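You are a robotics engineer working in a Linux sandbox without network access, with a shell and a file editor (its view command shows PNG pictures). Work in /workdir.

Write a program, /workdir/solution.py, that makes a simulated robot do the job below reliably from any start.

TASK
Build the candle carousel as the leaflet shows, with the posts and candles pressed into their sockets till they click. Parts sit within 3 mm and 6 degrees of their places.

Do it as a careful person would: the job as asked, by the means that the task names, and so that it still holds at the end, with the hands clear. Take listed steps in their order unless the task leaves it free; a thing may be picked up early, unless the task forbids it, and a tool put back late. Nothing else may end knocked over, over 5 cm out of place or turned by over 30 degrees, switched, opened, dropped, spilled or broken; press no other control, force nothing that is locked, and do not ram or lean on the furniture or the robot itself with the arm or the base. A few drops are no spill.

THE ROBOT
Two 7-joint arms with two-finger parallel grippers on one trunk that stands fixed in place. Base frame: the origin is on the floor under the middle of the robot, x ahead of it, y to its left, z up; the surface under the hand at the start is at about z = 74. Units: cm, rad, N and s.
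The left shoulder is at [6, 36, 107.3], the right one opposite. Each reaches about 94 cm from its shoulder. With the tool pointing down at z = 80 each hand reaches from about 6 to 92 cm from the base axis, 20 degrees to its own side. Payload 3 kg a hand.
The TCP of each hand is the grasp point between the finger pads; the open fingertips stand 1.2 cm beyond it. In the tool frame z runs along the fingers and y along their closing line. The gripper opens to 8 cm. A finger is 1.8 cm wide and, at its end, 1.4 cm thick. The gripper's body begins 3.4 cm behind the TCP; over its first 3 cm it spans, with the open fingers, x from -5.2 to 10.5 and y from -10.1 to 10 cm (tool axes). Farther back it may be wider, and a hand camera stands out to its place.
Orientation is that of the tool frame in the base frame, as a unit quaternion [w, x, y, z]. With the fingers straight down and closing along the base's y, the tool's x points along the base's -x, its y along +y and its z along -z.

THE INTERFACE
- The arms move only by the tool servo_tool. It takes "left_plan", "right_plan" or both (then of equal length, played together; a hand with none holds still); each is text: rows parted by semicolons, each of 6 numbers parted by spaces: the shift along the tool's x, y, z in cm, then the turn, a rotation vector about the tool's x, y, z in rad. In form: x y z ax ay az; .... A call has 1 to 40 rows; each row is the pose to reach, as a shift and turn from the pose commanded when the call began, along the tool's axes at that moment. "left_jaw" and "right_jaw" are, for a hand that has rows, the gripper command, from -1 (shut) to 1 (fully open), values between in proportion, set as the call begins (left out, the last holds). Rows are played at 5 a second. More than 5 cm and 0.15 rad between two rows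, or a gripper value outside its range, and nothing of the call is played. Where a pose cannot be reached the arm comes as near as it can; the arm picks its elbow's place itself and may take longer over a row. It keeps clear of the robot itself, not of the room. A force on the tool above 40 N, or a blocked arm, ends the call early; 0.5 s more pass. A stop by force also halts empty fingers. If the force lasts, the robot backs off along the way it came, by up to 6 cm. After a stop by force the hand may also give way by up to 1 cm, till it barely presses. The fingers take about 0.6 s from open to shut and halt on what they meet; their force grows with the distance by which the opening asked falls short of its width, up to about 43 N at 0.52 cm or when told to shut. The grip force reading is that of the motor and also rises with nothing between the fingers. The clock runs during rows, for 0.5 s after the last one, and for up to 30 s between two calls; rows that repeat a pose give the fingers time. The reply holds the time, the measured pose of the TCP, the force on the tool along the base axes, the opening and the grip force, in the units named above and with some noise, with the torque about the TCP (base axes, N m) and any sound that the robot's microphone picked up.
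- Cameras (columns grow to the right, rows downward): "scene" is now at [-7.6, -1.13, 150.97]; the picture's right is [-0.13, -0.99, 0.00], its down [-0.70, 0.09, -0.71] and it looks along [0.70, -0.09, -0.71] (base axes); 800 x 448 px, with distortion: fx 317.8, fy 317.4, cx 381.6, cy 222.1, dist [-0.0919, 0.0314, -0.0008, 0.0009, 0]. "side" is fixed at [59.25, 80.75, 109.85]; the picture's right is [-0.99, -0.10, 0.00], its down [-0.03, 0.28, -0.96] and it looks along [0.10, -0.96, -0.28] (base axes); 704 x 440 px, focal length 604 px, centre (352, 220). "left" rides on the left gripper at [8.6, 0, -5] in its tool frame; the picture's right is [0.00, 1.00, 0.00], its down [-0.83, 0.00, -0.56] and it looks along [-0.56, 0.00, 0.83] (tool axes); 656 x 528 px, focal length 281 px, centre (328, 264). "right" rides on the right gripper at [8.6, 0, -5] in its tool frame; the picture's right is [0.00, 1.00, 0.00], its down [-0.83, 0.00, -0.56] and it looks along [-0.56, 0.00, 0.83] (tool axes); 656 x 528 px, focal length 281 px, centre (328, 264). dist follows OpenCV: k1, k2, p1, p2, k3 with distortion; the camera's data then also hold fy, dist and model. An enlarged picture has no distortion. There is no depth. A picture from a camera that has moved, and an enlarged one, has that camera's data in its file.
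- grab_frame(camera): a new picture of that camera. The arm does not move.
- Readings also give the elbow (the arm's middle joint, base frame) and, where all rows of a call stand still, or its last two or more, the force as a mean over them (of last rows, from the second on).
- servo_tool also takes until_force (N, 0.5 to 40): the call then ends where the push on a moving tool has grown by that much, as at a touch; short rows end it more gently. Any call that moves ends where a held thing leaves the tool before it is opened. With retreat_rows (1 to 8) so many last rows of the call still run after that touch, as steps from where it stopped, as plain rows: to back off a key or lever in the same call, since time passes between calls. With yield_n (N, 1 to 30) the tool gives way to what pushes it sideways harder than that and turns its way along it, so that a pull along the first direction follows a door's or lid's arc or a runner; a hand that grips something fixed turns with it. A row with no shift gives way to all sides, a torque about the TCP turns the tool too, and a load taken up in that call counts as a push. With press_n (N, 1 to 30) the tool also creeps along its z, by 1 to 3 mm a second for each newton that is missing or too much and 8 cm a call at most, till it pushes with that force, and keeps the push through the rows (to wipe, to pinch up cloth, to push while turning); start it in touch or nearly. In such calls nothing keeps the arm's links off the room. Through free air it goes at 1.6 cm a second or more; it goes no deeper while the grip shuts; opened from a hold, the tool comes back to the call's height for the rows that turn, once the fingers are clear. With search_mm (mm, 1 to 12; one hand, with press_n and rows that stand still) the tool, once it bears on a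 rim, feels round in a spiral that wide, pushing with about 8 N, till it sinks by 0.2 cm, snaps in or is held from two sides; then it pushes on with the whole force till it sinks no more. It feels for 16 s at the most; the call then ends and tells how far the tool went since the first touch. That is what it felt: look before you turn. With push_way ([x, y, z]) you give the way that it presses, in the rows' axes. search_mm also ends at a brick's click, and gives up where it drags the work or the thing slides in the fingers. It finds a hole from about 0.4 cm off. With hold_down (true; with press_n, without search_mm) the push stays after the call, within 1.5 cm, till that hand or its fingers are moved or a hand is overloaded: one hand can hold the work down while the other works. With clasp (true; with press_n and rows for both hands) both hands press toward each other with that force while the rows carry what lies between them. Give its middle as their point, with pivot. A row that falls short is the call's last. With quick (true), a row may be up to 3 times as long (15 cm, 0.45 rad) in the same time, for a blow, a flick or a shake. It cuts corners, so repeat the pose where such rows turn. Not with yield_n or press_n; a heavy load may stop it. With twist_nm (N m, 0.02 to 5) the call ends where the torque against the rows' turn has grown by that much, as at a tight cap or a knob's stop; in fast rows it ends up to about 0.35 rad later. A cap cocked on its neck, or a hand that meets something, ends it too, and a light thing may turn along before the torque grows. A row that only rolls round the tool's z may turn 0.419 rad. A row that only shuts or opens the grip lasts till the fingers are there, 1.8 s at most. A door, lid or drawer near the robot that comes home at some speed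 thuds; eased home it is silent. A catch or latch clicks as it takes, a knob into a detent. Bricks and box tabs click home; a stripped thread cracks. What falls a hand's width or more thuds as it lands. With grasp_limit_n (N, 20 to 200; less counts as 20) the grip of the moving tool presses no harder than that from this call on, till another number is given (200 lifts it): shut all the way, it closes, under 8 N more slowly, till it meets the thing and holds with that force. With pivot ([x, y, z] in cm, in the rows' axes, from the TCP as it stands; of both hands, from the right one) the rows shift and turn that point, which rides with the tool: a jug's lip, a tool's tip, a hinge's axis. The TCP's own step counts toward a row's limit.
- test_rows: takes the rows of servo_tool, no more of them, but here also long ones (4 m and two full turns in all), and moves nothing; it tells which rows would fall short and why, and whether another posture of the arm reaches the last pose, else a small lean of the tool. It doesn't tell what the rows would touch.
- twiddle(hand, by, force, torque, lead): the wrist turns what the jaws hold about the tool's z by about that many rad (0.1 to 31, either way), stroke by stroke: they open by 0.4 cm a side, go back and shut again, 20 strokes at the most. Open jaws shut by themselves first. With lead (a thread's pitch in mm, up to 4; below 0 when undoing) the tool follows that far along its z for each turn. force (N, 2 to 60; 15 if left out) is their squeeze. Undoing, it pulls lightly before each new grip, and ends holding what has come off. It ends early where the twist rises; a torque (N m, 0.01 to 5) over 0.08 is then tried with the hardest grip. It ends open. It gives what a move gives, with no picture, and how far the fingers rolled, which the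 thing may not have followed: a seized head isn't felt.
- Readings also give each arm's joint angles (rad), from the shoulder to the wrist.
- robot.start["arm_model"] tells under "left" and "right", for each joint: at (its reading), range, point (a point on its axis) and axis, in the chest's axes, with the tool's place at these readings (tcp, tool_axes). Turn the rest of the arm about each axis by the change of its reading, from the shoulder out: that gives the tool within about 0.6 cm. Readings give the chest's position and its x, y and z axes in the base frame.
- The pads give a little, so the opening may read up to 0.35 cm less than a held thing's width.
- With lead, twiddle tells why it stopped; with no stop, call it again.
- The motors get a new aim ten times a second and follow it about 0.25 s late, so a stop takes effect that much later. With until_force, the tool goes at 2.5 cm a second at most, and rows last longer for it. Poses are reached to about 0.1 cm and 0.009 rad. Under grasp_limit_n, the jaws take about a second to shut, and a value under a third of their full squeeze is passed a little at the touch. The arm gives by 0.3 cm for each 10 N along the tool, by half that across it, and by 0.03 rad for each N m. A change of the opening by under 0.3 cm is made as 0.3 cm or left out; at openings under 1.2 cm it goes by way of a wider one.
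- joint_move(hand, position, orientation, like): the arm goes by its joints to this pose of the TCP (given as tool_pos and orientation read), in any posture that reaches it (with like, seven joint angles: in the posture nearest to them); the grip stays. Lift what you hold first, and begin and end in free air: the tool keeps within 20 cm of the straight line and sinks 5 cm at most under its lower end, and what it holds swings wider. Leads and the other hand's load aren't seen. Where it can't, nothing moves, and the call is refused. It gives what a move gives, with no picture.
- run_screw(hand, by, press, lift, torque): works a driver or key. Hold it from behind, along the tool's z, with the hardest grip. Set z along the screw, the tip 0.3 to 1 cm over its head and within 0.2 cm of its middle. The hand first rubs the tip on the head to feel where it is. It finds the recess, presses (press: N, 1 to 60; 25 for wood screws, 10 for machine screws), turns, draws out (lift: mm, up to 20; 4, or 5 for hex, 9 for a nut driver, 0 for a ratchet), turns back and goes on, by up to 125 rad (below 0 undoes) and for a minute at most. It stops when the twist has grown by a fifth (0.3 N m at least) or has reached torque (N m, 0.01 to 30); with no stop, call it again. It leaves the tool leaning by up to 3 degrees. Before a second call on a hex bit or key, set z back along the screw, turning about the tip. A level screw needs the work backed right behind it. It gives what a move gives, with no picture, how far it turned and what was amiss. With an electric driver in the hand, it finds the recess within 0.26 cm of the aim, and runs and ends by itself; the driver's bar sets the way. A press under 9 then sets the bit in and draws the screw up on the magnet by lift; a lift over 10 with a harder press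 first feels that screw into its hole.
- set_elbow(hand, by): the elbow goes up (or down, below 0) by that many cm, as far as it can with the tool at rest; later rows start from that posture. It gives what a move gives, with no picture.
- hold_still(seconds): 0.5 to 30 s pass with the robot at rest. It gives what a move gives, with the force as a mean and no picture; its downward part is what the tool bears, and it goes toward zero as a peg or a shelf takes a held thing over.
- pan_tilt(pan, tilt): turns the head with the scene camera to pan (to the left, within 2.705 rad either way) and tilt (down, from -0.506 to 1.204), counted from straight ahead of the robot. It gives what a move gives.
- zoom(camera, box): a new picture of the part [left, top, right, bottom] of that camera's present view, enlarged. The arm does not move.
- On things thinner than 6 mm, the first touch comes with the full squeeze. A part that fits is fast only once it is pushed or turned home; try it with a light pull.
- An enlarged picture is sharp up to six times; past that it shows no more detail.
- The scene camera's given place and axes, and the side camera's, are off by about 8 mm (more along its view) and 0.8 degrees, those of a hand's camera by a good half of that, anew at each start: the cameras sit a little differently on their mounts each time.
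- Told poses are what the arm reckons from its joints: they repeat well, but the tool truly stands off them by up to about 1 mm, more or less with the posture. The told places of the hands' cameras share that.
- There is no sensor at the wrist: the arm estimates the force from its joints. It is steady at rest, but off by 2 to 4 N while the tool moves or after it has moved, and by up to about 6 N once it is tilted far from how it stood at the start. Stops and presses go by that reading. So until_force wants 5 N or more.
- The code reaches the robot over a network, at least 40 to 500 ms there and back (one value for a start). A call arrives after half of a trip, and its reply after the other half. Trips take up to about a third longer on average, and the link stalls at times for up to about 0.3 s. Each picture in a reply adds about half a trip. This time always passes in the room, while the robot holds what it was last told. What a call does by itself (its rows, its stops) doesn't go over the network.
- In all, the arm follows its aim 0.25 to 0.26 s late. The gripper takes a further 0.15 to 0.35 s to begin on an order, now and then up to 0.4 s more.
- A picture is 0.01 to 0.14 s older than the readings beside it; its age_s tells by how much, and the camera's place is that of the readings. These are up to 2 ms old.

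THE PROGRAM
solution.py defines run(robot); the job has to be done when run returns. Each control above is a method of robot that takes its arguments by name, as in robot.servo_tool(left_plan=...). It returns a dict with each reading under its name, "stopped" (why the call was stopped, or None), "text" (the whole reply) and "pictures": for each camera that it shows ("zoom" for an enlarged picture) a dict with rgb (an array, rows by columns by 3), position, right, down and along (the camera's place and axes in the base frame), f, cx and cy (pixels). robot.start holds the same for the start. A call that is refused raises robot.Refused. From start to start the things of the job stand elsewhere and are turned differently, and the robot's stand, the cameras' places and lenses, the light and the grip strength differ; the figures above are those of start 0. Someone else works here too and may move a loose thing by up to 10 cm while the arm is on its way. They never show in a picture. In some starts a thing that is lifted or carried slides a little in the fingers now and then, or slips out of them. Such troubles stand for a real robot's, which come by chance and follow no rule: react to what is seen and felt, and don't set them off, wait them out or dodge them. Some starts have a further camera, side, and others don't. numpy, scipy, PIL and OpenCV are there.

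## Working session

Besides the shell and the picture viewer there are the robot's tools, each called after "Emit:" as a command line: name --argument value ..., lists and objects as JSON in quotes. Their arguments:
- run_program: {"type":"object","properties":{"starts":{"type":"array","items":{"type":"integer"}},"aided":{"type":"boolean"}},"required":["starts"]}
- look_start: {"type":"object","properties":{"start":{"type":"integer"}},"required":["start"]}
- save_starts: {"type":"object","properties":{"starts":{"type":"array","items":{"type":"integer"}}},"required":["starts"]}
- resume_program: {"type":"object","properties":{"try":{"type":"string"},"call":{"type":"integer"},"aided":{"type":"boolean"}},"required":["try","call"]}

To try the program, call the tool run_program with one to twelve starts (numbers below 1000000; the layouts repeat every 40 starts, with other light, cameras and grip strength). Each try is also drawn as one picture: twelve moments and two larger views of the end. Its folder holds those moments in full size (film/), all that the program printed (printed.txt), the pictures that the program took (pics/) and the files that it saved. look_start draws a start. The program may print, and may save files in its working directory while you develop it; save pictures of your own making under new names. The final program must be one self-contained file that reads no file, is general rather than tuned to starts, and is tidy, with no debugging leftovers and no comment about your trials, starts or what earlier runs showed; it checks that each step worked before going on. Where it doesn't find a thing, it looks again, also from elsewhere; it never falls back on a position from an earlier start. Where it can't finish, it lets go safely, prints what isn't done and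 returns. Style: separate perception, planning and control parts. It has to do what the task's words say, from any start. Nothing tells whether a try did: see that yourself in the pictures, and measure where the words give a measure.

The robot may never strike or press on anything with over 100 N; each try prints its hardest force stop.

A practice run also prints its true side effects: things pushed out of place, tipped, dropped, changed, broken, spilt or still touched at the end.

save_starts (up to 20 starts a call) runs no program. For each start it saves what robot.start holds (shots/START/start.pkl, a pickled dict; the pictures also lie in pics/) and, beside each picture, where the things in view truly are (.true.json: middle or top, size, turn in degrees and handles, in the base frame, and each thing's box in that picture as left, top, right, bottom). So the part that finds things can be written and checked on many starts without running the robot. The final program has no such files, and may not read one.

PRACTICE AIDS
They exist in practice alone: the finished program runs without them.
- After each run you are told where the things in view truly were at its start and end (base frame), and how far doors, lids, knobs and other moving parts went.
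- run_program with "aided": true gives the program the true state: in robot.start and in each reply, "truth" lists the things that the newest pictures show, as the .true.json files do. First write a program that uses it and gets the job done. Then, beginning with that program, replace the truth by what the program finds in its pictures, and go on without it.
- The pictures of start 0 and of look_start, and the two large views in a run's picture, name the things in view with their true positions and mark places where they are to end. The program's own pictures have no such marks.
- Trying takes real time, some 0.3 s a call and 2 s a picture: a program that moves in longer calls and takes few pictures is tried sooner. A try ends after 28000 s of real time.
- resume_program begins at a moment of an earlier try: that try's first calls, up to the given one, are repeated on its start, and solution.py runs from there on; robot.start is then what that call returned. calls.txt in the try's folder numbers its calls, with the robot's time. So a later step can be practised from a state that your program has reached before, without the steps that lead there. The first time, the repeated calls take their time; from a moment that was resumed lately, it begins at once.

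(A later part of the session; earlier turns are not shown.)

```bash
cd /workdir; ls; ls dev dev/src; wc -l dev/src/*; cat dev/mk.sh; cat dev/src/a_geom.py dev/src/b_solids.py dev/src/c_parts.py
```

```text
__pycache__
dev
pics
runs
shots
solution.py
start0
view
dev:
col.py
d1.py
d2.py
d3.py
d4.py
d5.py
d6.py
dims.py
e1.py
e2.py
e3.py
e4.py
fake.py
fix0.pkl
lg.sh
lib0.py
lib1.py
m.py
mk.sh
mont.py
off.py
src
sum.py
t1.py
t2.py

dev/src:
a_geom.py
b_solids.py
c_parts.py
d_vision.py
e_world.py
f_kin.py
g_plan.py
h_control.py
j_job.py
z_debug.py
   89 dev/src/a_geom.py
  215 dev/src/b_solids.py
  154 dev/src/c_parts.py
  335 dev/src/d_vision.py
  228 dev/src/e_world.py
   93 dev/src/f_kin.py
  267 dev/src/g_plan.py
  172 dev/src/h_control.py
  381 dev/src/j_job.py
   66 dev/src/z_debug.py
 2000 total
#!/bin/bash
cd /workdir/dev/src
cat a_geom.py b_solids.py c_parts.py d_vision.py e_world.py f_kin.py g_plan.py h_control.py j_job.py > /workdir/solution.py
[ "$1" = final ] || cat z_debug.py >> /workdir/solution.py
python3 -m py_compile /workdir/solution.py && wc -l /workdir/solution.py
"""Builds the candle carousel as its leaflet shows.

The file has five parts: geometry, the shapes of the things, perception, planning and control,
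followed by the job itself. Lengths are in cm, angles in rad, poses are 4 x 4 matrices.
"""
import functools
import itertools
import math

import cv2
import numpy as np
from numpy.linalg import inv
from scipy.spatial import ConvexHull, cKDTree
from scipy.spatial.distance import cdist
from scipy.spatial.transform import Rotation

# ======================================================================================
# Geometry
# ======================================================================================

DEG = math.pi / 180
EX, EY, EZ = np.eye(3)


def unit(v):
    v = np.asarray(v, float)
    return v / np.maximum(np.linalg.norm(v, axis=-1, keepdims=True), 1e-12)


def wrap(angle, period=2 * math.pi):
    return (angle + period / 2) % period - period / 2


def rot(vector):
    """Rotation matrix of a rotation vector."""
    return cv2.Rodrigues(np.asarray(vector, float))[0]


def rotvec(matrix):
    return Rotation.from_matrix(matrix[:3, :3]).as_rotvec()


def swing(a, b):
    """The smallest rotation vector that turns direction a into direction b."""
    axis = np.cross(a, b)
    return unit(axis) * math.atan2(np.linalg.norm(axis), np.dot(a, b))


def pose(position=(0, 0, 0), rotation=None):
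    result = np.eye(4)
    result[:3, 3] = position
    if rotation is not None:
        result[:3, :3] = rotation
    return result


def flat(x, y, z, yaw=0.0):
    """An upright pose."""
    return pose((x, y, z), rot(EZ * yaw))


def apply(frame, points):
    return np.asarray(points, float) @ frame[:3, :3].T + frame[:3, 3]


def shifted(frame, shift):
    return pose(frame[:3, 3] + shift, frame[:3, :3])


def turned(frame, vector, about):
    """The frame after a turn by a rotation vector about a point."""
    matrix = rot(vector)
    return pose(about + matrix @ (frame[:3, 3] - about), matrix @ frame[:3, :3])


def yaw_of(frame):
    return math.atan2(frame[1, 0] - frame[0, 1], frame[0, 0] + frame[1, 1])


def lean_of(frame):
    """Angle between the frame's z and the vertical."""
    return math.acos(np.clip(frame[2, 2], -1, 1))


def tool_axes(heading, tilt=0.0):
    """Fingers down, tipped by tilt toward heading; the hand's camera looks toward heading."""
    return rot(EZ * heading) @ rot(-EY * tilt) @ np.diag([-1.0, 1.0, -1.0])


# ======================================================================================
# Shapes
# ======================================================================================

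class Edges:
    """Sample points on edges, with their tangents and the normals of the two faces that meet."""

    def __init__(self, point, tangent, normal_a, normal_b, colour):
        count = len(point)
        self.point = np.reshape(point, (-1, 3))
        self.tangent, self.normal_a, self.normal_b = (
            np.broadcast_to(v, (count, 3)) for v in (tangent, normal_a, normal_b))
        self.colour = np.broadcast_to(colour, count)

    def fields(self):
        return self.point, self.tangent, self.normal_a, self.normal_b, self.colour

    def take(self, which):
        return Edges(*(field[which] for field in self.fields()))

    def moved(self, frame):
        turn = frame[:3, :3].T
        return Edges(apply(frame, self.point), self.tangent @ turn, self.normal_a @ turn,
                     self.normal_b @ turn, self.colour)

    @staticmethod
    def join(many):
        many = [NO_EDGES, *many]
        return Edges(*(np.concatenate(field) for field in zip(*(e.fields() for e in many))))


NO_EDGES = Edges(np.zeros((0, 3)), EX, EX, EX, 0)
SAMPLE_STEP = 0.15


def spread(length, step=SAMPLE_STEP, most=40):
    """Evenly spread fractions of a length, clear of its two ends."""
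    count = int(np.clip(length / step, 1, most))
    return (np.arange(count) + 0.5) / count


def line_edge(start, end, normal_a, normal_b, colour):
    start, end = np.asarray(start, float), np.asarray(end, float)
    along = spread(np.linalg.norm(end - start))[:, None]
    return Edges(start + along * (end - start), unit(end - start), normal_a, normal_b, colour)


def circle_edge(centre, radius, normal_a, normal_b, colour):
    """A level circle; each normal is given as (radial, vertical)."""
    angle = 2 * math.pi * spread(max(2 * math.pi * radius, 2.4), most=90)
    radial = np.c_[np.cos(angle), np.sin(angle), 0 * angle]
    return Edges(centre + radius * radial, np.cross(EZ, radial),
                 normal_a[0] * radial + normal_a[1] * EZ,
                 normal_b[0] * radial + normal_b[1] * EZ, colour)


class Lathe:
    """A turned solid. Its profile runs in (radius, height) from its foot up and over its top."""
    CELL = 0.02

    def __init__(self, profile, colour, at=(0, 0)):
        self.profile = np.array(profile, float)
        self.colour = colour
        self.at = np.array([*at, 0.0])
        run = np.diff(self.profile, axis=0)
        self.normals = unit(np.c_[run[:, 1], -run[:, 0]])
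        radius, low, high = self.profile[:, 0].max(), *np.sort(self.profile[:, 1])[[0, -1]]
        self.bounds = self.at + [[-radius, -radius, low], [radius, radius, high]]
        cells = np.round((self.profile - [0, low]) / self.CELL).astype(np.int32)
        self.mask = np.zeros(cells.max(0)[::-1] + 2, np.uint8)
        cv2.fillPoly(self.mask, [cells], 1)
        self.corners = Edges.join(
            circle_edge(self.at + z * EZ, r, a, b, colour)
            for (r, z), a, b in zip(self.profile[1:], self.normals, self.normals[1:])
            if a[0] * b[1] - a[1] * b[0] > 0.1 and r > 0.1)

    def contains(self, points):
        local = points - self.at
        column = np.round(np.hypot(local[:, 0], local[:, 1]) / self.CELL).astype(int)
        row = np.round((local[:, 2] - self.bounds[0, 2]) / self.CELL).astype(int)
        return self.mask[np.clip(row, -1, len(self.mask) - 1),
                         np.minimum(column, self.mask.shape[1] - 1)] > 0

    def edges(self, eye):
        """The corners, and the lines where the curved faces turn away from the eye."""
        found = [self.corners]
        x, y, height = eye - self.at
        for start, end, (out, up) in zip(self.profile, self.profile[1:], self.normals):
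            if out < 0.05:
                continue
            cosine = (start[0] - up * (height - start[1]) / out) / max(math.hypot(x, y), 1e-6)
            if abs(cosine) < 1:
                for angle in math.atan2(y, x) + math.acos(cosine) * np.array([-1, 1]):
                    radial = np.array([math.cos(angle), math.sin(angle), 0])
                    normal = out * radial + up * EZ
                    ends = [self.at + r * radial + z * EZ for r, z in (start, end)]
                    found.append(line_edge(*ends, normal, normal, self.colour))
        return Edges.join(found)

    def surface(self, step):
        points = []
        for start, end in zip(self.profile, self.profile[1:]):
            for share in np.r_[0, spread(np.linalg.norm(end - start), step)]:
                r, z = start + share * (end - start)
                angle = 2 * math.pi * spread(2 * math.pi * r, min(step, r + 0.01), most=90)
                points.append(self.at + np.c_[r * np.cos(angle), r * np.sin(angle), z + 0 * angle])
        return np.concatenate(points)


class Block:
    """A convex solid, given by its corners."""

    def __init__(self, corners, colour):
        corners = np.array(corners, float)
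        hull = ConvexHull(corners)
        self.colour = colour
        self.triangles = corners[hull.simplices]
        self.planes = np.unique(hull.equations.round(6), axis=0)
        self.bounds = np.array([corners.min(0), corners.max(0)])
        normals = hull.equations[:, :3]
        self.corners = Edges.join(
            line_edge(*corners[np.delete(hull.simplices[face], side)], normals[face],
                      normals[other], colour)
            for face, others in enumerate(hull.neighbors) for side, other in enumerate(others)
            if face < other and normals[face] @ normals[other] < 0.995)

    @staticmethod
    def box(xs, ys, zs, colour):
        return Block(list(itertools.product(xs, ys, zs)), colour)

    def distance(self, points):
        """A lower bound of each point's distance from the solid, below zero inside it."""
        return (points @ self.planes[:, :3].T + self.planes[:, 3]).max(-1)

    def contains(self, points):
        return self.distance(points) < 0

    def edges(self, eye):
        return self.corners

    def surface(self, step):
        points = []
        for a, b, c in self.triangles:
            count = math.ceil(max(np.linalg.norm(b - a), np.linalg.norm(c - a)) / step)
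            i, j = np.triu_indices(count + 1)
            points.append(a + np.outer(i, b - a) / count + np.outer(count - j, c - a) / count)
        return np.concatenate(points)


class Shape:
    """Solids, the rims of holes in them, and solids that take up room but give no usable edges."""

    def __init__(self, solids, rims=(), plain=(), step=0.4):
        self.drawn = list(solids)
        self.solids = [*solids, *plain]
        self.rims = Edges.join(rims)
        surfaces = [solid.surface(step) for solid in self.solids]
        points = np.concatenate(surfaces)
        colours = np.repeat([solid.colour for solid in self.solids], [len(s) for s in surfaces])
        kept = np.unique(np.floor(points / step), axis=0, return_index=True)[1]
        self.cloud, self.colours = points[kept], colours[kept]
        low = np.min([s.bounds[0] for s in self.solids], axis=0)
        high = np.max([s.bounds[1] for s in self.solids], axis=0)
        self.bounds = np.array([low, high])
        self.middle = (low + high) / 2
        self.radius = np.linalg.norm(high - low) / 2

    def edges(self, eye):
        return Edges.join([self.rims, *(solid.edges(eye) for solid in self.drawn)])

    def hides(self, points, eye):
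        """Which of the points lie behind the shape as seen from the eye."""
        hidden = np.zeros(len(points), bool)
        length = np.linalg.norm(eye - points, axis=1)
        way = (eye - points) / length[:, None]
        way[np.abs(way) < 1e-9] = 1e-9
        for solid in self.solids:
            low, high = (solid.bounds[:, None] - points) / way
            enter = np.maximum(np.minimum(low, high).max(1), 0.12)
            leave = np.minimum(np.maximum(low, high).min(1), length)
            rays = np.flatnonzero((enter < leave) & ~hidden)
            if len(rays):
                along = enter[rays, None] + np.outer(leave[rays] - enter[rays], spread(2.4))
                probes = points[rays, None] + along[..., None] * way[rays, None]
                hidden[rays] = solid.contains(probes.reshape(-1, 3)).reshape(len(rays), -1).any(1)
        return hidden


class Thing:
    """A shape at a pose in the base frame."""

    def __init__(self, shape, at):
        self.shape, self.at = shape, at

    def point(self, *local):
        return apply(self.at, local)

    @property
    def middle(self):
        return apply(self.at, self.shape.middle)

    @property
    def cloud(self):
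        return apply(self.at, self.shape.cloud)

    def hides(self, points, eye):
        way = unit(points - eye)
        offset = self.middle - eye
        hidden = np.linalg.norm(np.cross(way, offset), axis=1) < self.shape.radius
        if hidden.any():
            back = inv(self.at)
            hidden[hidden] = self.shape.hides(apply(back, points[hidden]), apply(back, eye))
        return hidden


# ======================================================================================
# The kit and the hand
# ======================================================================================

WOOD, WALNUT, BRASS, TIMBER, RED, GREEN, GREY = range(7)    # TIMBER is wood of any shade
TABLE = 74.0
WORK_AREA = (54, 94), (-58, 58)    # what the arms can reach of the table, in x and y
SIGNS = (-1, 1)
SIXTHS = np.arange(6) * 60 * DEG


def cup(outer, lip, bore, low, high, colour, at):
    """A socket with a chamfered mouth."""
    return Lathe([(bore, low), (outer, low), (outer, high), (lip, high),
                  (bore, high - lip + bore), (bore, low)], colour, at)


def square_rim(frame, half, colour):
    sides = [frame @ flat(0, 0, 0, quarter * 90 * DEG) for quarter in range(4)]
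    return Edges.join(line_edge((half, -half, 0), (half, half, 0), EZ, -EX, colour).moved(side)
                      for side in sides)


POST_PLACES = [(7.6 * x, 0) for x in SIGNS]
CANDLE_PLACES = [(5.0 * x, 7.3 * y) for x in SIGNS for y in SIGNS]
TREE_PLACES = [(0, 3.7 * y) for y in SIGNS]
VANE_PLACES = [flat(0, 0, 17.0, angle) @ flat(2.2, 0, 0) for angle in SIXTHS]
SHOULDER = 13.5         # of a post, above its foot
SOCKET_FLOOR = 1.98     # above the base's foot
PIN_COLLAR = 2.45
SPINDLE_FOOT = 1.3      # above the turntable's foot
BLADE = [(3.0, 0.8), (8.35, 2.11), (8.85, 2.04), (9.17, 1.75), (9.68, 0.12)]

BASE_SHAPE = Shape(
    [Lathe([(0, 0), (10.68, 0), (10.78, 0.1), (10.78, 1.85), (10.63, 1.98), (0, 1.98)], WALNUT),
     Lathe([(0, 1.98), (1.4, 1.98), (1.4, 2.45), (0.29, 2.45), (0.29, 3.3), (0.15, 3.55),
            (0, 3.55)], BRASS),
     *(cup(1.21, 0.85, 0.71, 1.98, 3.35, WOOD, at) for at in POST_PLACES),
     *(cup(0.95, 0.75, 0.63, 1.98, 3.35, BRASS, at) for at in CANDLE_PLACES)], step=0.5)
TURNTABLE_SHAPE = Shape(
    [Lathe([(0, 0), (5.4, 0), (5.4, 0.7), (0, 0.7)], WOOD),
     Lathe([(0.27, 0.7), (1.1, 0.7), (1.1, 3.0), (0.79, 3.0), (0.27, 2.4), (0.27, 0.7)], WOOD),
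     *(cup(1.35, 1.12, 1.05, 0.7, 1.15, RED, at) for at in TREE_PLACES)])
TREE_SHAPE = Shape(
    [Lathe([(0, 0), (0.97, 0), (0.97, 1.7), (0, 1.7)], WALNUT),
     Lathe([(0, 1.7), (1.58, 1.7), (1.58, 2.34), (0.88, 3.12), (1.235, 3.12), (1.235, 3.72),
            (0.65, 4.42), (0.885, 4.42), (0.885, 5.0), (0.2, 6.15), (0, 6.15)], GREEN)], step=0.3)
POST_SHAPE = Shape(
    [Lathe([(0, 0), (0.59, 0), (0.69, 0.08), (0.69, SHOULDER), (0.39, SHOULDER), (0.39, 14.85),
            (0.18, 15.2), (0, 15.2)], WOOD)], step=0.3)
CANDLE_SHAPE = Shape(
    [Lathe([(0, 0), (0.5, 0), (0.59, 0.05), (0.59, 6.15), (0.16, 7.0), (0, 7.0)], RED)],
    plain=[Lathe([(0, 7.0), (0.06, 7.0), (0.06, 7.7), (0, 7.7)], GREY)], step=0.3)
CROSSBAR_SHAPE = Shape(
    [Block.box((-9.2, 9.2), (-1.1, 1.1), (0, 1.2), RED)],
    [circle_edge(np.array([x, 0, z]), radius, (0, up), (-1, 0), RED)
     for x, radius in ((-7.6, 0.45), (0, 0.28), (7.6, 0.45)) for z, up in ((0, -1), (1.2, 1))])
SPINDLE_SHAPE = Shape(
    [Lathe([(0, 0), (0.06, 0), (0.225, 0.35), (0.225, 15.2), (0, 15.2)], BRASS),
     Lathe([(0, 15.2), (3.09, 15.2), (3.09, 17.0), (0, 17.0)], WOOD),
     Lathe([(0, 17.0), (0.68, 17.0), (0.68, 18.55), (0.3, 19.1), (0, 19.1)], RED)],
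    [square_rim(place, 0.315, WOOD) for place in VANE_PLACES], step=0.3)
VANE_SHAPE = Shape(
    [Block([(x * half, y * half, z) for half, z in ((0.297, 0), (0.297, -1.04), (0.2, -1.19))
            for x in SIGNS for y in SIGNS], WOOD),
     Block.box((-0.48, 3.6), (-0.49, 0.49), (0, 1.1), WOOD),
     Block([rot(0.56 * EX) @ (x, y * half, 0.1 * z) + 0.55 * EZ
            for x, half in BLADE for y in SIGNS for z in SIGNS], WOOD)], step=0.3)


class Kind:
    """What is known of all parts of one kind. A part's z is up when it sits in its place.

    folds: how often it looks the same in a full turn about its z; 0 for a round part
    grip, width: the point that the fingers take, and the width there
    flats: whether they must close along the part's y
    pitches: how far the tool may be tipped for it, in degrees, the best first
    entry: how far above its place it first meets what takes it
    window: the radius round its foot that has to be seen to line it up
    clicks: whether it has to be pressed home"""

    def __init__(self, name, shape, folds, grip, width, pitches, entry, window=3.0, flats=False,
                 clicks=False):
        self.name, self.shape, self.folds = name, shape, folds
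        self.grip, self.width, self.flats = np.array(grip, float), width, flats
        self.pitches = np.array(pitches) * DEG
        self.entry, self.window, self.clicks = entry, window, clicks
        self.proud = 0.45 if clicks else 0.25    # how high it may stand under a light push
        self.period = 2 * math.pi / folds if folds else 0.0

    def things(self, at):
        return [Thing(self.shape, at)]


BASE = Kind("base", BASE_SHAPE, 2, (7.6, 0, 3.5), 2.4, (0, 12), 0)
TURNTABLE = Kind("turntable", TURNTABLE_SHAPE, 2, (0, 0, 2.6), 2.2, (0, 12), 1.15, 9.5)
TREE = Kind("tree", TREE_SHAPE, 0, (0, 0, 4.1), 2.47, (0, 10, 20, 30), 0.45, 4.0)
POST = Kind("post", POST_SHAPE, 0, (0, 0, 12.4), 1.38, (25, 32, 15, 0), 1.35, clicks=True)
CANDLE = Kind("candle", CANDLE_SHAPE, 0, (0, 0, 4.9), 1.18, (12, 20, 0), 1.35, clicks=True)
CROSSBAR = Kind("crossbar", CROSSBAR_SHAPE, 2, (0, 0, 1.45), 2.2, (0, 10), 1.7, 9.0, flats=True)
SPINDLE = Kind("spindle", SPINDLE_SHAPE, 6, (0, 0, 18.55), 1.36, (28, 33, 15, 0), 13.1)
VANE = Kind("vane", VANE_SHAPE, 1, (2.05, 0, 1.3), 0.98, (0, 10, -10), 1.2, 3.8, flats=True)


class Rack:
    """A wooden block that holds parts ready; slots are pairs of a kind and a pose."""

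    def __init__(self, name, size, slots):
        length, width, height = size
        self.name, self.slots = name, slots
        self.turns = (0, math.pi) if len({kind for kind, _ in slots}) > 1 else (0,)
        self.shape = Shape([Block.box((-length / 2, length / 2), (-width / 2, width / 2),
                                      (0, height), TIMBER)], step=0.6)

    def things(self, at):
        return [Thing(self.shape, at), *(Thing(kind.shape, at @ slot) for kind, slot in self.slots)]


RACKS = [
    Rack("post rack", (17.0, 4.0, 4.9),
         [(POST, flat(6.2, 0, 0.8)), (POST, flat(0.8, 0, 0.8)), (SPINDLE, flat(-6.1, 0, 0.75))]),
    Rack("vane rack", (26.0, 2.2, 3.55),
         [(VANE, flat(4.4 * i - 11, 0, 3.58, (90 if i % 2 else -90) * DEG)
           @ pose(rotation=rot(3.5 * DEG * EY))) for i in range(6)]),
    Rack("candle rack", (21.0, 3.6, 2.9),
         [(CANDLE, flat(x, 0, 0.8)) for x in (-8.25, -2.75, 2.75, 8.25)]),
]

OPEN = 8.0


@functools.lru_cache(maxsize=None)
def hand_shape(gap, camera=True):
    """The room that a hand takes at this opening, in its tool frame."""
    def taper(*sections):
        return Block([(x * half, y, z) for half, ys, z in sections for x in SIGNS for y in ys], GREY)

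    solids = [taper((1.4, (-10.1, 10.1), -3.4), (2.1, (-10.1, 10.1), -5),
                    (2.9, (-10.1, 10.1), -9.8)),
              Block.box((-5.2, -2), (-1.4, 1.4), (-9, -4.1), GREY),
              Block.box((-4.8, 4.8), (-4.8, 4.8), (-26, -9.8), GREY)]
    if camera:
        solids.append(Block.box((2, 10.5), (-2.3, 2.3), (-9, -3.8), GREY))
    for side in SIGNS:
        def across(inner, outer):
            return side * (gap / 2 + inner), side * (gap / 2 + outer)

        solids += [taper((0.6, across(0, 1.4), 1.25), (0.9, across(0, 1.4), 0.95),
                         (0.9, across(0, 1.4), -0.5)),
                   taper((0.9, across(0.7, 1.5), -0.5), (1.05, across(1.2, 2.7), -2.3),
                         (1.05, across(1.2, 2.7), -3.4))]
    return Shape([], plain=solids, step=2.0)
```

```bash
cd /workdir; cat dev/src/d_vision.py
```

```text
# ======================================================================================
# Perception
# ======================================================================================

def ramp(value, low, high):
    return np.clip((value - low) / (high - low), 0, 1)


def likeness(rgb):
    """For white-balanced pixels, how much each looks like each of the colours, from 0 to 1."""
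    logs = np.log(np.maximum(rgb, 0) + 4)
    red, blue = logs[..., 0] - logs[..., 1], logs[..., 2] - logs[..., 1]
    warm = ramp(red, 0.0, 0.1) * ramp(-red, -0.65, -0.5)
    walnut = ramp(red + 0.45 * blue, 0.11, 0.18) * ramp(-rgb[..., 1], -125, -100)
    like = {
        WOOD: warm * ramp(-blue, 0.13, 0.23) * (1 - walnut) * ramp(blue, -1.0, -0.75),
        WALNUT: warm * ramp(red, 0.12, 0.2) * walnut,
        BRASS: warm * ramp(-blue, 0.4, 0.65),
        TIMBER: warm * ramp(-blue, 0.13, 0.23),
        RED: ramp(red, 0.45, 0.7),
        GREEN: ramp(-red, 0.12, 0.28) * ramp(-blue, 0.0, 0.15),
        GREY: ramp(-np.hypot(red, blue), -0.2, -0.12),
    }
    return np.stack([like[colour] for colour in sorted(like)], -1).astype(np.float32)


class View:
    """An undistorted, white-balanced picture and the pose of its camera."""

    def __init__(self, picture, fix=np.eye(4), white=128.0, blockers=()):
        self.blockers = list(blockers)    # the hands, as they stood when it was taken
        axes = np.c_[picture["right"], picture["down"], picture["along"]]
        self.at = pose(picture["position"], Rotation.from_matrix(axes).as_matrix()) @ fix
        self.focal = float(picture["f"])
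        self.centre = np.array([picture["cx"], picture["cy"]]) - 0.5
        self.rgb = (picture["rgb"] * (128 / np.asarray(white))).astype(np.float32)
        self.size = np.array(self.rgb.shape[1::-1])
        self._maps = {}

    @property
    def eye(self):
        return self.at[:3, 3]

    def project(self, points):
        """Pixel coordinates and depths."""
        local = (points - self.eye) @ self.at[:3, :3]
        depth = np.maximum(local[..., 2], 0.1)
        return self.centre + self.focal * local[..., :2] / depth[..., None], depth

    def shows(self, pixels, margin=0):
        return ((pixels >= margin) & (pixels <= self.size - 1 - margin)).all(-1)

    def merit(self, points):
        """How well the view shows these points: whole, large and clear of its own fingers."""
        pixels, depth = self.project(points)
        slope = np.abs(pixels - self.centre) / self.focal
        fingers = (pixels[:, 1] > self.centre[1] + 0.3 * self.focal) & (slope[:, 0] > 0.3)
        return np.mean(self.shows(pixels) & ~fingers) ** 4 * np.mean(self.focal / depth) ** 0.5

    def window(self, points, margin):
        """The box of the picture's own proportions that shows the points with a margin."""
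        pixels, depth = self.project(np.atleast_2d(points))
        border = (margin * self.focal / depth)[:, None]
        low = np.clip((pixels - border).min(0), 0, self.size)
        high = np.clip((pixels + border).max(0), 0, self.size)
        half = self.size / 2 * max(((high - low) / self.size).max(), 1 / 6)
        middle = np.clip((low + high) / 2, half, self.size - half)
        return [float(value) for value in (*(middle - half), *(middle + half))]

    def sample(self, pixels):
        """Colours at a two-dimensional array of pixel coordinates."""
        return cv2.remap(self.rgb, pixels.astype(np.float32), None, cv2.INTER_LINEAR,
                         borderMode=cv2.BORDER_REPLICATE)

    def like(self, pixels, colour, blur):
        """How much the picture, blurred by so many pixels, shows the colour at the pixels."""
        level = max(0, round(2 * math.log2(max(blur, 0.7) / 0.7)))
        if level not in self._maps:
            maps = likeness(cv2.GaussianBlur(self.rgb, (0, 0), 0.6))
            maps = cv2.GaussianBlur(maps, (0, 0), 0.7 * 2 ** (level / 2))
            self._maps[level] = np.pad(maps, ((0, 1), (0, 1), (0, 0)))
        cell = np.clip(np.round(pixels), -1, self.size).astype(int)
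        return self._maps[level][cell[..., 1], cell[..., 0], colour]


def table_colour(view):
    """The colour of the bare table, which fills most of the work area in the view."""
    pixels = view.project(grid(*WORK_AREA, 0.7) + TABLE * EZ)[0]
    colours = view.sample(pixels[view.shows(pixels)][None])[0]
    middle = np.median(colours, axis=0)
    for spread_of_table in (0.3, 0.2, 0.12):
        ratio = np.log((colours + 1) / middle)
        near = np.abs(ratio - 0.6 * ratio.mean(1, keepdims=True)).max(1) < spread_of_table
        middle = np.median(colours[near], axis=0)
    return middle


def some(indices, most):
    """At most so many of the indices, evenly spread."""
    return indices[np.linspace(0, len(indices) - 1, min(most, len(indices))).astype(int)]


def visible_edges(view, thing, blockers=(), most=450):
    """The thing's edges that the view shows, and which of them are outlines rather than creases."""
    edges = thing.shape.edges(apply(inv(thing.at), view.eye)).moved(thing.at)
    way = unit(view.eye - edges.point)
    facing = np.sort([(way * edges.normal_a).sum(1), (way * edges.normal_b).sum(1)], axis=0)
    outline = facing[0] < 0.02
    sharp = (edges.normal_a * edges.normal_b).sum(1) < 0.75
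    usable = (facing[1] > -0.02) & (outline | sharp)
    usable &= np.abs((way * edges.tangent).sum(1)) < 0.97
    chosen = some(np.flatnonzero(usable & view.shows(view.project(edges.point)[0], 4)), most)
    lifted = edges.point + 0.06 * unit(edges.normal_a + edges.normal_b)
    for blocker in dict.fromkeys([thing, *blockers, *view.blockers]):
        chosen = chosen[~blocker.hides(lifted[chosen], view.eye)]
    return edges.take(chosen), outline[chosen]


def across_edges(view, edges):
    """Unit vectors square to each edge and to the line of sight, pointing off the solid."""
    across = unit(np.cross(edges.tangent, view.eye - edges.point))
    outward = (across * (edges.normal_a + edges.normal_b)).sum(1)
    return across * np.where(outward < 0, -1, 1)[:, None]


class Template:
    """Points that a view should show in the colours of some things, and points beside the things
    that it should not."""

    def __init__(self, view, things, margin, blockers=()):
        self.view = view
        self.blur = 0.6 * margin * view.focal / view.project(things[0].middle)[1]
        points, colours, sides = [], [], []
        most = 400 // len(things)
        for thing in things:
            edges, outline = visible_edges(view, thing, [*things, *blockers], most)
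            points.append((edges.point + margin * across_edges(view, edges))[outline])
            colours.append(edges.colour[outline])
            sides.append(np.full(outline.sum(), -1))
            own = thing.shape.colours
            chosen = np.concatenate([some(np.flatnonzero(own == colour), most // 2)
                                     for colour in set(own) - {GREY}])
            cloud = thing.cloud
            for blocker in (*things, *blockers, *view.blockers):
                chosen = chosen[~blocker.hides(cloud[chosen], view.eye)]
            points.append(cloud[chosen])
            colours.append(own[chosen])
            sides.append(np.ones(len(chosen), int))
        self.points, self.colours, sides = map(np.concatenate, (points, colours, sides))
        group = 2 * self.colours + (sides > 0)
        self.weights = sides / np.maximum(np.bincount(group)[group], 12) / max(len(set(self.colours)), 1)

    def scores(self, shifts):
        """From -1 to 1, how well the picture shows the things at each of these shifts."""
        pixels = self.view.project(self.points + np.asarray(shifts)[:, None])[0]
        return self.view.like(pixels, self.colours, self.blur) @ self.weights


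def grid(xs, ys, step):
    """Level shifts that cover these ranges."""
    steps = [np.linspace(low, high, round((high - low) / step) + 1) for low, high in (xs, ys)]
    return np.array([(x, y, 0.0) for x in steps[0] for y in steps[1]])


def best_match(views, build, poses, shifts, margin, blockers=()):
    """The score and the pose of the best match among the poses, each tried at all the shifts.

    build(pose) gives the things to look for."""
    scores = np.array([np.mean([Template(view, build(at), margin, blockers).scores(shifts)
                                for view in views], axis=0) for at in poses])
    which, shift = np.unravel_index(scores.argmax(), scores.shape)
    return scores.max(), shifted(poses[which], shifts[shift])


def apart(matches, count, distance):
    """The best few of these scored poses that are not at the same place."""
    chosen = []
    for score, at in sorted(matches, key=lambda match: -match[0]):
        if len(chosen) < count and all(math.dist(at[:3, 3], other[:3, 3]) > distance
                                       for _, other in chosen):
            chosen.append((score, at))
    return chosen


def scan(view, shape, rest, period, places, count):
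    """The likeliest of these places for a shape that lies as rest does, turned about the
    vertical. It looks the same after a turn by period; 0 stands for any turn."""
    sample = Thing(shape, rest)
    radius = np.linalg.norm(sample.cloud[:, :2], axis=1).max()
    yaws = np.arange(0, period, min(1.6 / radius, 0.5)) if period else [0.0]
    pixels, depth = view.project(places + sample.middle[2] * EZ)
    blur = np.median(view.focal / depth) * 0.6
    places = places[view.like(pixels, np.bincount(shape.colours).argmax(), blur) > 0.1]
    matches = []
    cells = np.floor(places / 18)
    for cell in np.unique(cells, axis=0):
        inside = places[(cells == cell).all(1)]
        middle = inside.mean(0)
        for yaw in yaws:
            at = flat(*middle, yaw) @ rest
            scores = Template(view, [Thing(shape, at)], 0.8).scores(inside - middle)
            matches += [(scores[i], shifted(at, inside[i] - middle)) for i in scores.argsort()[-12:]]
    return [at for _, at in apart(matches, count, 3)]


def best_views(views, thing):
    cloud = thing.cloud[::20]
    return sorted(views, key=lambda view: -view.merit(cloud))[:4]


def confirm(views, build, at, margin, span=1.2, turn=0.06):
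    """The score and the pose of the best match within a span and a turn of a pose, in the views
    that show it best."""
    ranked = best_views(views, build(at)[0])
    poses = [turned(at, yaw * EZ, at[:3, 3]) for yaw in np.arange(-turn, turn + 0.01, 0.06)]
    return best_match(ranked, build, poses, grid((-span, span), (-span, span), 0.4), margin)


class Freedom:
    """Six unknowns of a fit: a shift and a turn that move things or views together.

    Each rider comes with the frame that the unknowns are counted in. The sigmas tell how far
    each unknown is expected to be from zero."""

    def __init__(self, sigmas, *riders):
        self.sigmas = np.maximum(sigmas, 1e-5)
        self.riders = {rider: inv(rider.at) @ frame for rider, frame in riders}
        self.total = np.eye(4)

    @property
    def value(self):
        return np.r_[self.total[:3, 3], rotvec(self.total)]

    def step(self, change):
        motion = pose(change[:3], rot(change[3:]))
        self.total = self.total @ motion
        for rider, offset in self.riders.items():
            rider.at = rider.at @ offset @ motion @ inv(offset)

    def effect(self, rider, points, gradient):
        """How the unknowns change the measurements that have these gradients at these points."""
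        if rider not in self.riders:
            return np.zeros((len(points), 6))
        frame = rider.at @ self.riders[rider]
        moment = np.cross(points - frame[:3, 3], gradient)
        return np.hstack([gradient @ frame[:3, :3], moment @ frame[:3, :3]])


class EdgeSearch:
    """The colour steps found along short lines across the edges of one thing in one view."""

    def __init__(self, view, thing, blockers, reach):
        self.view, self.thing = view, thing
        edges, self.outline = visible_edges(view, thing, blockers)
        self.count = len(edges.point)
        if not self.count:
            return
        self.points = edges.point
        self.pixels, depth = view.project(edges.point)
        self.scale = float(np.median(view.focal / depth))
        along = unit(view.project(edges.point + 0.01 * edges.tangent)[0] - self.pixels)
        self.across = along[:, ::-1] * [1, -1]
        outward = view.project(edges.point + 0.01 * across_edges(view, edges))[0] - self.pixels
        self.across *= np.where((outward * self.across).sum(1) < 0, -1, 1)[:, None]
        inward = -((self.pixels - view.centre) * self.across).sum(1) / view.focal
        self.gradient = (np.c_[self.across, inward] @ view.at[:3, :3].T
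                         * (view.focal / depth)[:, None])
        self.noise = math.hypot(0.45, 0.012 * self.scale)
        self._find_steps(along, edges.colour, int(np.clip(reach * self.scale, 4, 70)))

    def _find_steps(self, along, colour, reach):
        offsets = np.arange(-reach - 3, reach + 4)
        lines = self.pixels[:, None] + offsets[:, None] * self.across[:, None]
        profile = sum(self.view.sample(lines + 1.3 * k * along[:, None]) for k in (-1, 0, 1)) / 3
        profile = cv2.GaussianBlur(profile, (5, 1), 0.8)
        slope = np.gradient(profile, axis=1)
        level = cv2.blur(profile.mean(2), (7, 1)) + 20
        strength = np.hypot(slope.mean(2), 2.5 * slope.std(2)) / level
        before, middle, after = strength[:, 2:-4], strength[:, 3:-3], strength[:, 4:-2]
        like = likeness(profile)
        like[..., :RED] += 0.5 * like[..., :RED].max(-1, keepdims=True)
        like[..., BRASS] = np.maximum(like[..., BRASS], 0.5 * like[..., RED])    # it mirrors
        like = np.minimum(like[np.arange(self.count), :, colour], 1)
        inside, outside = like[:, :-6], like[:, 6:]
        fitting = np.where(self.outline[:, None], (0.1 + 0.9 * inside) * (1 - 0.6 * outside),
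                           0.1 + 0.4 * np.maximum(inside, outside))
        peak = (middle > before) & (middle >= after) & self.view.shows(lines[:, 3:-3], 2)
        self.weights = peak * fitting * middle ** 2 / (middle ** 2 + 0.035 ** 2)
        bend = np.minimum(before + after - 2 * middle, -1e-9)
        self.places = offsets[3:-3] + np.clip(0.5 * (before - after) / bend, -0.5, 0.5)

    def pull(self, expected, width):
        """Where the steps near the expected offsets lie, and how sure each of them is."""
        near = self.weights * np.exp(-0.5 * ((self.places - expected[:, None]) / width) ** 2)
        total = near.sum(1) + 1e-9
        return (near * self.places).sum(1) / total, total ** 2 / (total ** 2 + 0.12 ** 2)

    def support(self):
        """The share of the outline that has a step right where it should."""
        if not self.count or not self.outline.any():
            return 0.0
        return float(self.pull(np.zeros(self.count), 2 * self.noise)[1][self.outline].mean())


def fit_edges(views, things, freedoms, blockers=(), reach=0.5):
    """Moves the freedoms' riders till the things' edges lie on the pictures' colour steps.

    Returns the searches of the last round."""
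    prior = np.concatenate([freedom.sigmas for freedom in freedoms]) ** -2
    for span in (reach, max(reach / 2.5, 0.1), 0.1, 0):
        searches = [EdgeSearch(view, thing, [*things, *blockers], span)
                    for view in views for thing in things]
        searches = [search for search in searches if search.count >= 6]
        if not span or not searches:
            break
        jacobians = [np.hstack([f.effect(s.thing, s.points, s.gradient)
                                - f.effect(s.view, s.points, s.gradient) for f in freedoms])
                     for s in searches]
        so_far = np.concatenate([freedom.value for freedom in freedoms])
        change = np.zeros(len(prior))
        for share in np.repeat(0.5 * 0.62 ** np.arange(5), 2):
            normal, right = np.diag(prior), -prior * so_far
            for search, jacobian in zip(searches, jacobians):
                width = max(share * span * search.scale, 1.6 * search.noise)
                target, sure = search.pull(jacobian @ change, width)
                weight = sure * min(1, 40 / search.count) / (search.noise ** 2 + (width / 4) ** 2)
                normal += jacobian.T @ (weight[:, None] * jacobian)
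                right += jacobian.T @ (weight * target)
            change = np.linalg.solve(normal, right)
        for freedom, part in zip(freedoms, change.reshape(-1, 6)):
            freedom.step(part)
    return searches
```

```bash
cd /workdir; cat dev/src/e_world.py
```

```text
class Part(Thing):
    """One part of the kit. Its host is the rack or the part that it sits in, if any."""

    def __init__(self, kind, at, host=None):
        super().__init__(kind.shape, at)
        self.kind, self.host = kind, host
        self.seat, self.held, self.clicked = None, False, False

    @property
    def hold_point(self):
        return self.point(*self.kind.grip)


class Seat:
    """A place in the carousel. Its guides are the things that a part is lined up with."""

    def __init__(self, kind, host, local):
        self.kind, self.host, self.local = kind, host, local
        self.guides = [host] if isinstance(host, Part) else []

    @property
    def at(self):
        return self.host.at @ self.local

    def nearest(self, at):
        """Of the poses that fill the seat equally well, the one nearest to this pose."""
        yaw = yaw_of(inv(self.at) @ at)
        spare = wrap(yaw, self.kind.period) if self.kind.period else 0.0
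        return self.at @ flat(0, 0, 0, yaw - spare)

    def error(self, at):
        """How far a part at this pose is off to the side, too high, leaning and turned."""
        offset = inv(self.nearest(at)) @ at
        return math.hypot(*offset[:2, 3]), offset[2, 3], lean_of(offset), yaw_of(offset)

    def holds(self, at):
        side, height, lean, turn = self.error(at)
        return max(side, abs(height)) < 0.27 and max(lean, abs(turn)) < 5 * DEG


class TenonSeat(Seat):
    """The crossbar's place, on the shoulders of the two posts."""

    def __init__(self, posts):
        super().__init__(CROSSBAR, posts[0], None)
        self.guides = posts

    @property
    def at(self):
        a, b = (post.point(0, 0, SHOULDER + 1.2) for post in self.guides)
        return flat(*((a + b) / 2 - 1.2 * EZ), math.atan2(*(b - a)[1::-1]))


class SpindleSeat(Seat):
    """The spindle's place, in the turntable's hub and through the crossbar's middle hole."""

    def __init__(self, turntable, crossbar):
        super().__init__(SPINDLE, turntable, flat(0, 0, SPINDLE_FOOT))
        self.guides = [crossbar]

    @property
    def at(self):
        foot, crossbar = (self.host.at @ self.local)[:3, 3], self.guides[0]
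        upright = flat(*foot, yaw_of(crossbar.at))
        return turned(upright, swing(EZ, crossbar.point(0, 0, 1.2) - foot), foot)


def leaflet(world):
    """The seats of the carousel, step by step as the leaflet has them."""
    base, turntable, crossbar, spindle = (world.of_kind(kind)[0]
                                          for kind in (BASE, TURNTABLE, CROSSBAR, SPINDLE))
    return [[Seat(TURNTABLE, base, flat(0, 0, PIN_COLLAR))],
            [Seat(TREE, turntable, flat(*at, 0.7)) for at in TREE_PLACES],
            [Seat(POST, base, flat(*at, SOCKET_FLOOR)) for at in POST_PLACES],
            [Seat(CANDLE, base, flat(*at, SOCKET_FLOOR)) for at in CANDLE_PLACES],
            [TenonSeat(world.of_kind(POST))],
            [SpindleSeat(turntable, crossbar)],
            [Seat(VANE, spindle, place) for place in VANE_PLACES]]


class World:
    """Where the racks and the parts are, as far as the pictures have shown."""

    def __init__(self):
        self.racks, self.parts = [], []

    def of_kind(self, kind):
        return [part for part in self.parts if part.kind is kind]

    def things(self, *left_out):
        return [thing for thing in self.racks + self.parts if thing not in left_out]

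    def bare_places(self, *left_out):
        """Places on the table, one cm apart, that no known thing stands on."""
        places = grid(*WORK_AREA, 1.0)
        feet = [[0, 0, 0], *(point for thing in self.things(*left_out) for point in thing.cloud
                             if point[2] < TABLE + 0.5)]
        return places[cKDTree(feet).query(places + TABLE * EZ)[0] > 0.9]

    def family(self, thing):
        """The thing and all that it carries."""
        return [thing, *(member for part in self.parts if part.host is thing
                         for member in self.family(part))]

    def move(self, thing, at):
        change = at @ inv(thing.at)
        for member in self.family(thing):
            member.at = change @ member.at

    def freedom(self, thing, sigmas, frame=None):
        frame = thing.at if frame is None else frame
        return Freedom(sigmas, *((member, frame) for member in self.family(thing)))

    def on_table(self, thing, shift=0.4, turn=0.05):
        return self.freedom(thing, (shift, shift, 0.04, 0, 0, turn), pose(thing.middle))

    def fit(self, views, things, freedoms, reach=0.4):
        """Fits the things to the views; returns for each how much of its outline was found.

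        The first view is the one whose arm will act, so the others yield to it."""
        slack = [Freedom([0.12 if i else 0.04] * 3 + [0.002 if i else 0.001] * 3, (view, view.at))
                 for i, view in enumerate(views)]
        searches = fit_edges(views, things, freedoms + slack, self.things(), reach)
        return [support([s for s in searches if s.thing is thing]) for thing in things]

    def fit_at_seat(self, views, part, freedom, seat):
        """Fits a part together with its seat's guides; tells how well the worst of them is seen."""
        base = self.of_kind(BASE)[0]
        freedoms = [freedom, self.on_table(base, 0.15, 0.005)]
        freedoms += [self.freedom(guide, (0.05, 0.05, 0.06, 0.008, 0.008, 0.05))
                     for guide in seat.guides if guide is not base]
        return min(self.fit(views, [part, *seat.guides], freedoms))

    def fit_loose(self, views, part):
        """Fits a part that lies on the table, even if it has been nudged by a cm or two."""
        found = self.fit(views, [part], [self.on_table(part)])[0]
        if found < 0.8:
            first = part.at
            turn = 0.3 if part.kind.folds else 0.0
            self.move(part, confirm(views, part.kind.things, first, 0.35, 2.4, turn)[1])
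            self.fit(views, [part], [self.on_table(part)])
            again = self.fit(views, [part], [self.on_table(part)])[0]
            if again > found + 0.03:
                return again
            self.move(part, first)
        return found


def support(searches):
    searches = [search for search in searches if search.count]
    counts = [search.outline.sum() for search in searches]
    return float(np.dot([search.support() for search in searches], counts)) / max(sum(counts), 1)


def read_table(views_by_hand):
    """Finds the kit in pictures taken from several sides; the first of each hand's pictures is an
    overview. Returns the world, each hand's camera correction, and the names of missing things."""
    world, missing = World(), []
    views = [view for some_views in views_by_hand for view in some_views]
    mounts = [Freedom([0.4] * 3 + [0.01] * 3, *((view, view.at) for view in some_views))
              for some_views in views_by_hand]
    freedoms = mounts + [Freedom([0.04] * 3 + [0.001] * 3, (view, view.at)) for view in views]

    def find(model, period, turns, count, margin):
        bare = world.bare_places()
        places = [at @ flat(0, 0, 0, turn) for lead, *_ in views_by_hand
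                  for at in scan(lead, model.shape, flat(0, 0, TABLE), period, bare, count + 2)
                  for turn in turns]
        matches = apart([confirm(views, model.things, at, margin) for at in places], count, 3)
        missing.extend([model.name] * (count - len(matches)))
        return [at for _, at in matches]

    def find_loose(kind, count, margin):
        for at in find(kind, kind.period, [0], count, margin):
            world.parts.append(Part(kind, at))
            freedoms.append(world.on_table(world.parts[-1], 1.0, 0.1))

    def adjust(reach):
        loose = [part for part in world.parts if not part.host]
        fit_edges(views, loose + world.racks, freedoms, world.parts, reach)

    find_loose(BASE, 1, 0.6)
    adjust(1.5)
    for rack in RACKS:
        for at in find(rack, math.pi, rack.turns, 1, 0.4):
            block = Thing(rack.shape, at)
            world.racks.append(block)
            world.parts += [Part(kind, at @ slot, block) for kind, slot in rack.slots]
            freedoms.append(world.on_table(block))
    adjust(0.8)
    for kind, count in ((CROSSBAR, 1), (TURNTABLE, 1), (TREE, 2)):
        find_loose(kind, count, 0.4)
    adjust(0.8)
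    for part in world.parts:
        if support([EdgeSearch(view, part, world.things(), 0)
                    for view in best_views(views, part)]) < 0.4:
            missing.append(part.kind.name)
    return world, [mount.total for mount in mounts], missing


def likely_places(world, views, part):
    """The poses on the table at which the views may show a lost part, the likeliest first."""
    kind = part.kind
    others = world.things(*world.family(part))
    taken = cKDTree(np.concatenate([thing.cloud for thing in others]))
    bare, matches = world.bare_places(*world.family(part)), []
    for view in views:
        for at in scan(view, kind.shape, flat(0, 0, TABLE), kind.period, bare, 5):
            score, at = confirm(views, kind.things, at, 0.5)
            if np.mean(taken.query(apply(at, kind.shape.cloud))[0] < 0.5) < 0.2:
                matches.append((score, at))
    return [at for _, at in apart(matches, 3, 1.5)]


def hub_turn(view, spindle, blockers):
    """The turn of the spindle that puts its square holes on the dark spots of its hub."""
    turns = np.arange(-30, 30, 2) * DEG
    spots = np.array([[apply(spindle.at @ flat(0, 0, 0, turn), place[:3, 3])
                       for place in VANE_PLACES] for turn in turns])
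    hidden = np.zeros(spots.shape[:2], bool)
    for blocker in (spindle, *blockers, *view.blockers):
        hidden |= blocker.hides(spots.reshape(-1, 3) + 0.1 * EZ, view.eye).reshape(hidden.shape)
    light = view.sample(view.project(spots)[0]).mean(2)
    dark = np.where(hidden, 0, np.maximum(np.median(light) - light, 0)).sum(1)
    return turns[(np.roll(dark, 2) + np.roll(dark, 1) + dark + np.roll(dark, -1)
                  + np.roll(dark, -2)).argmax()]
```

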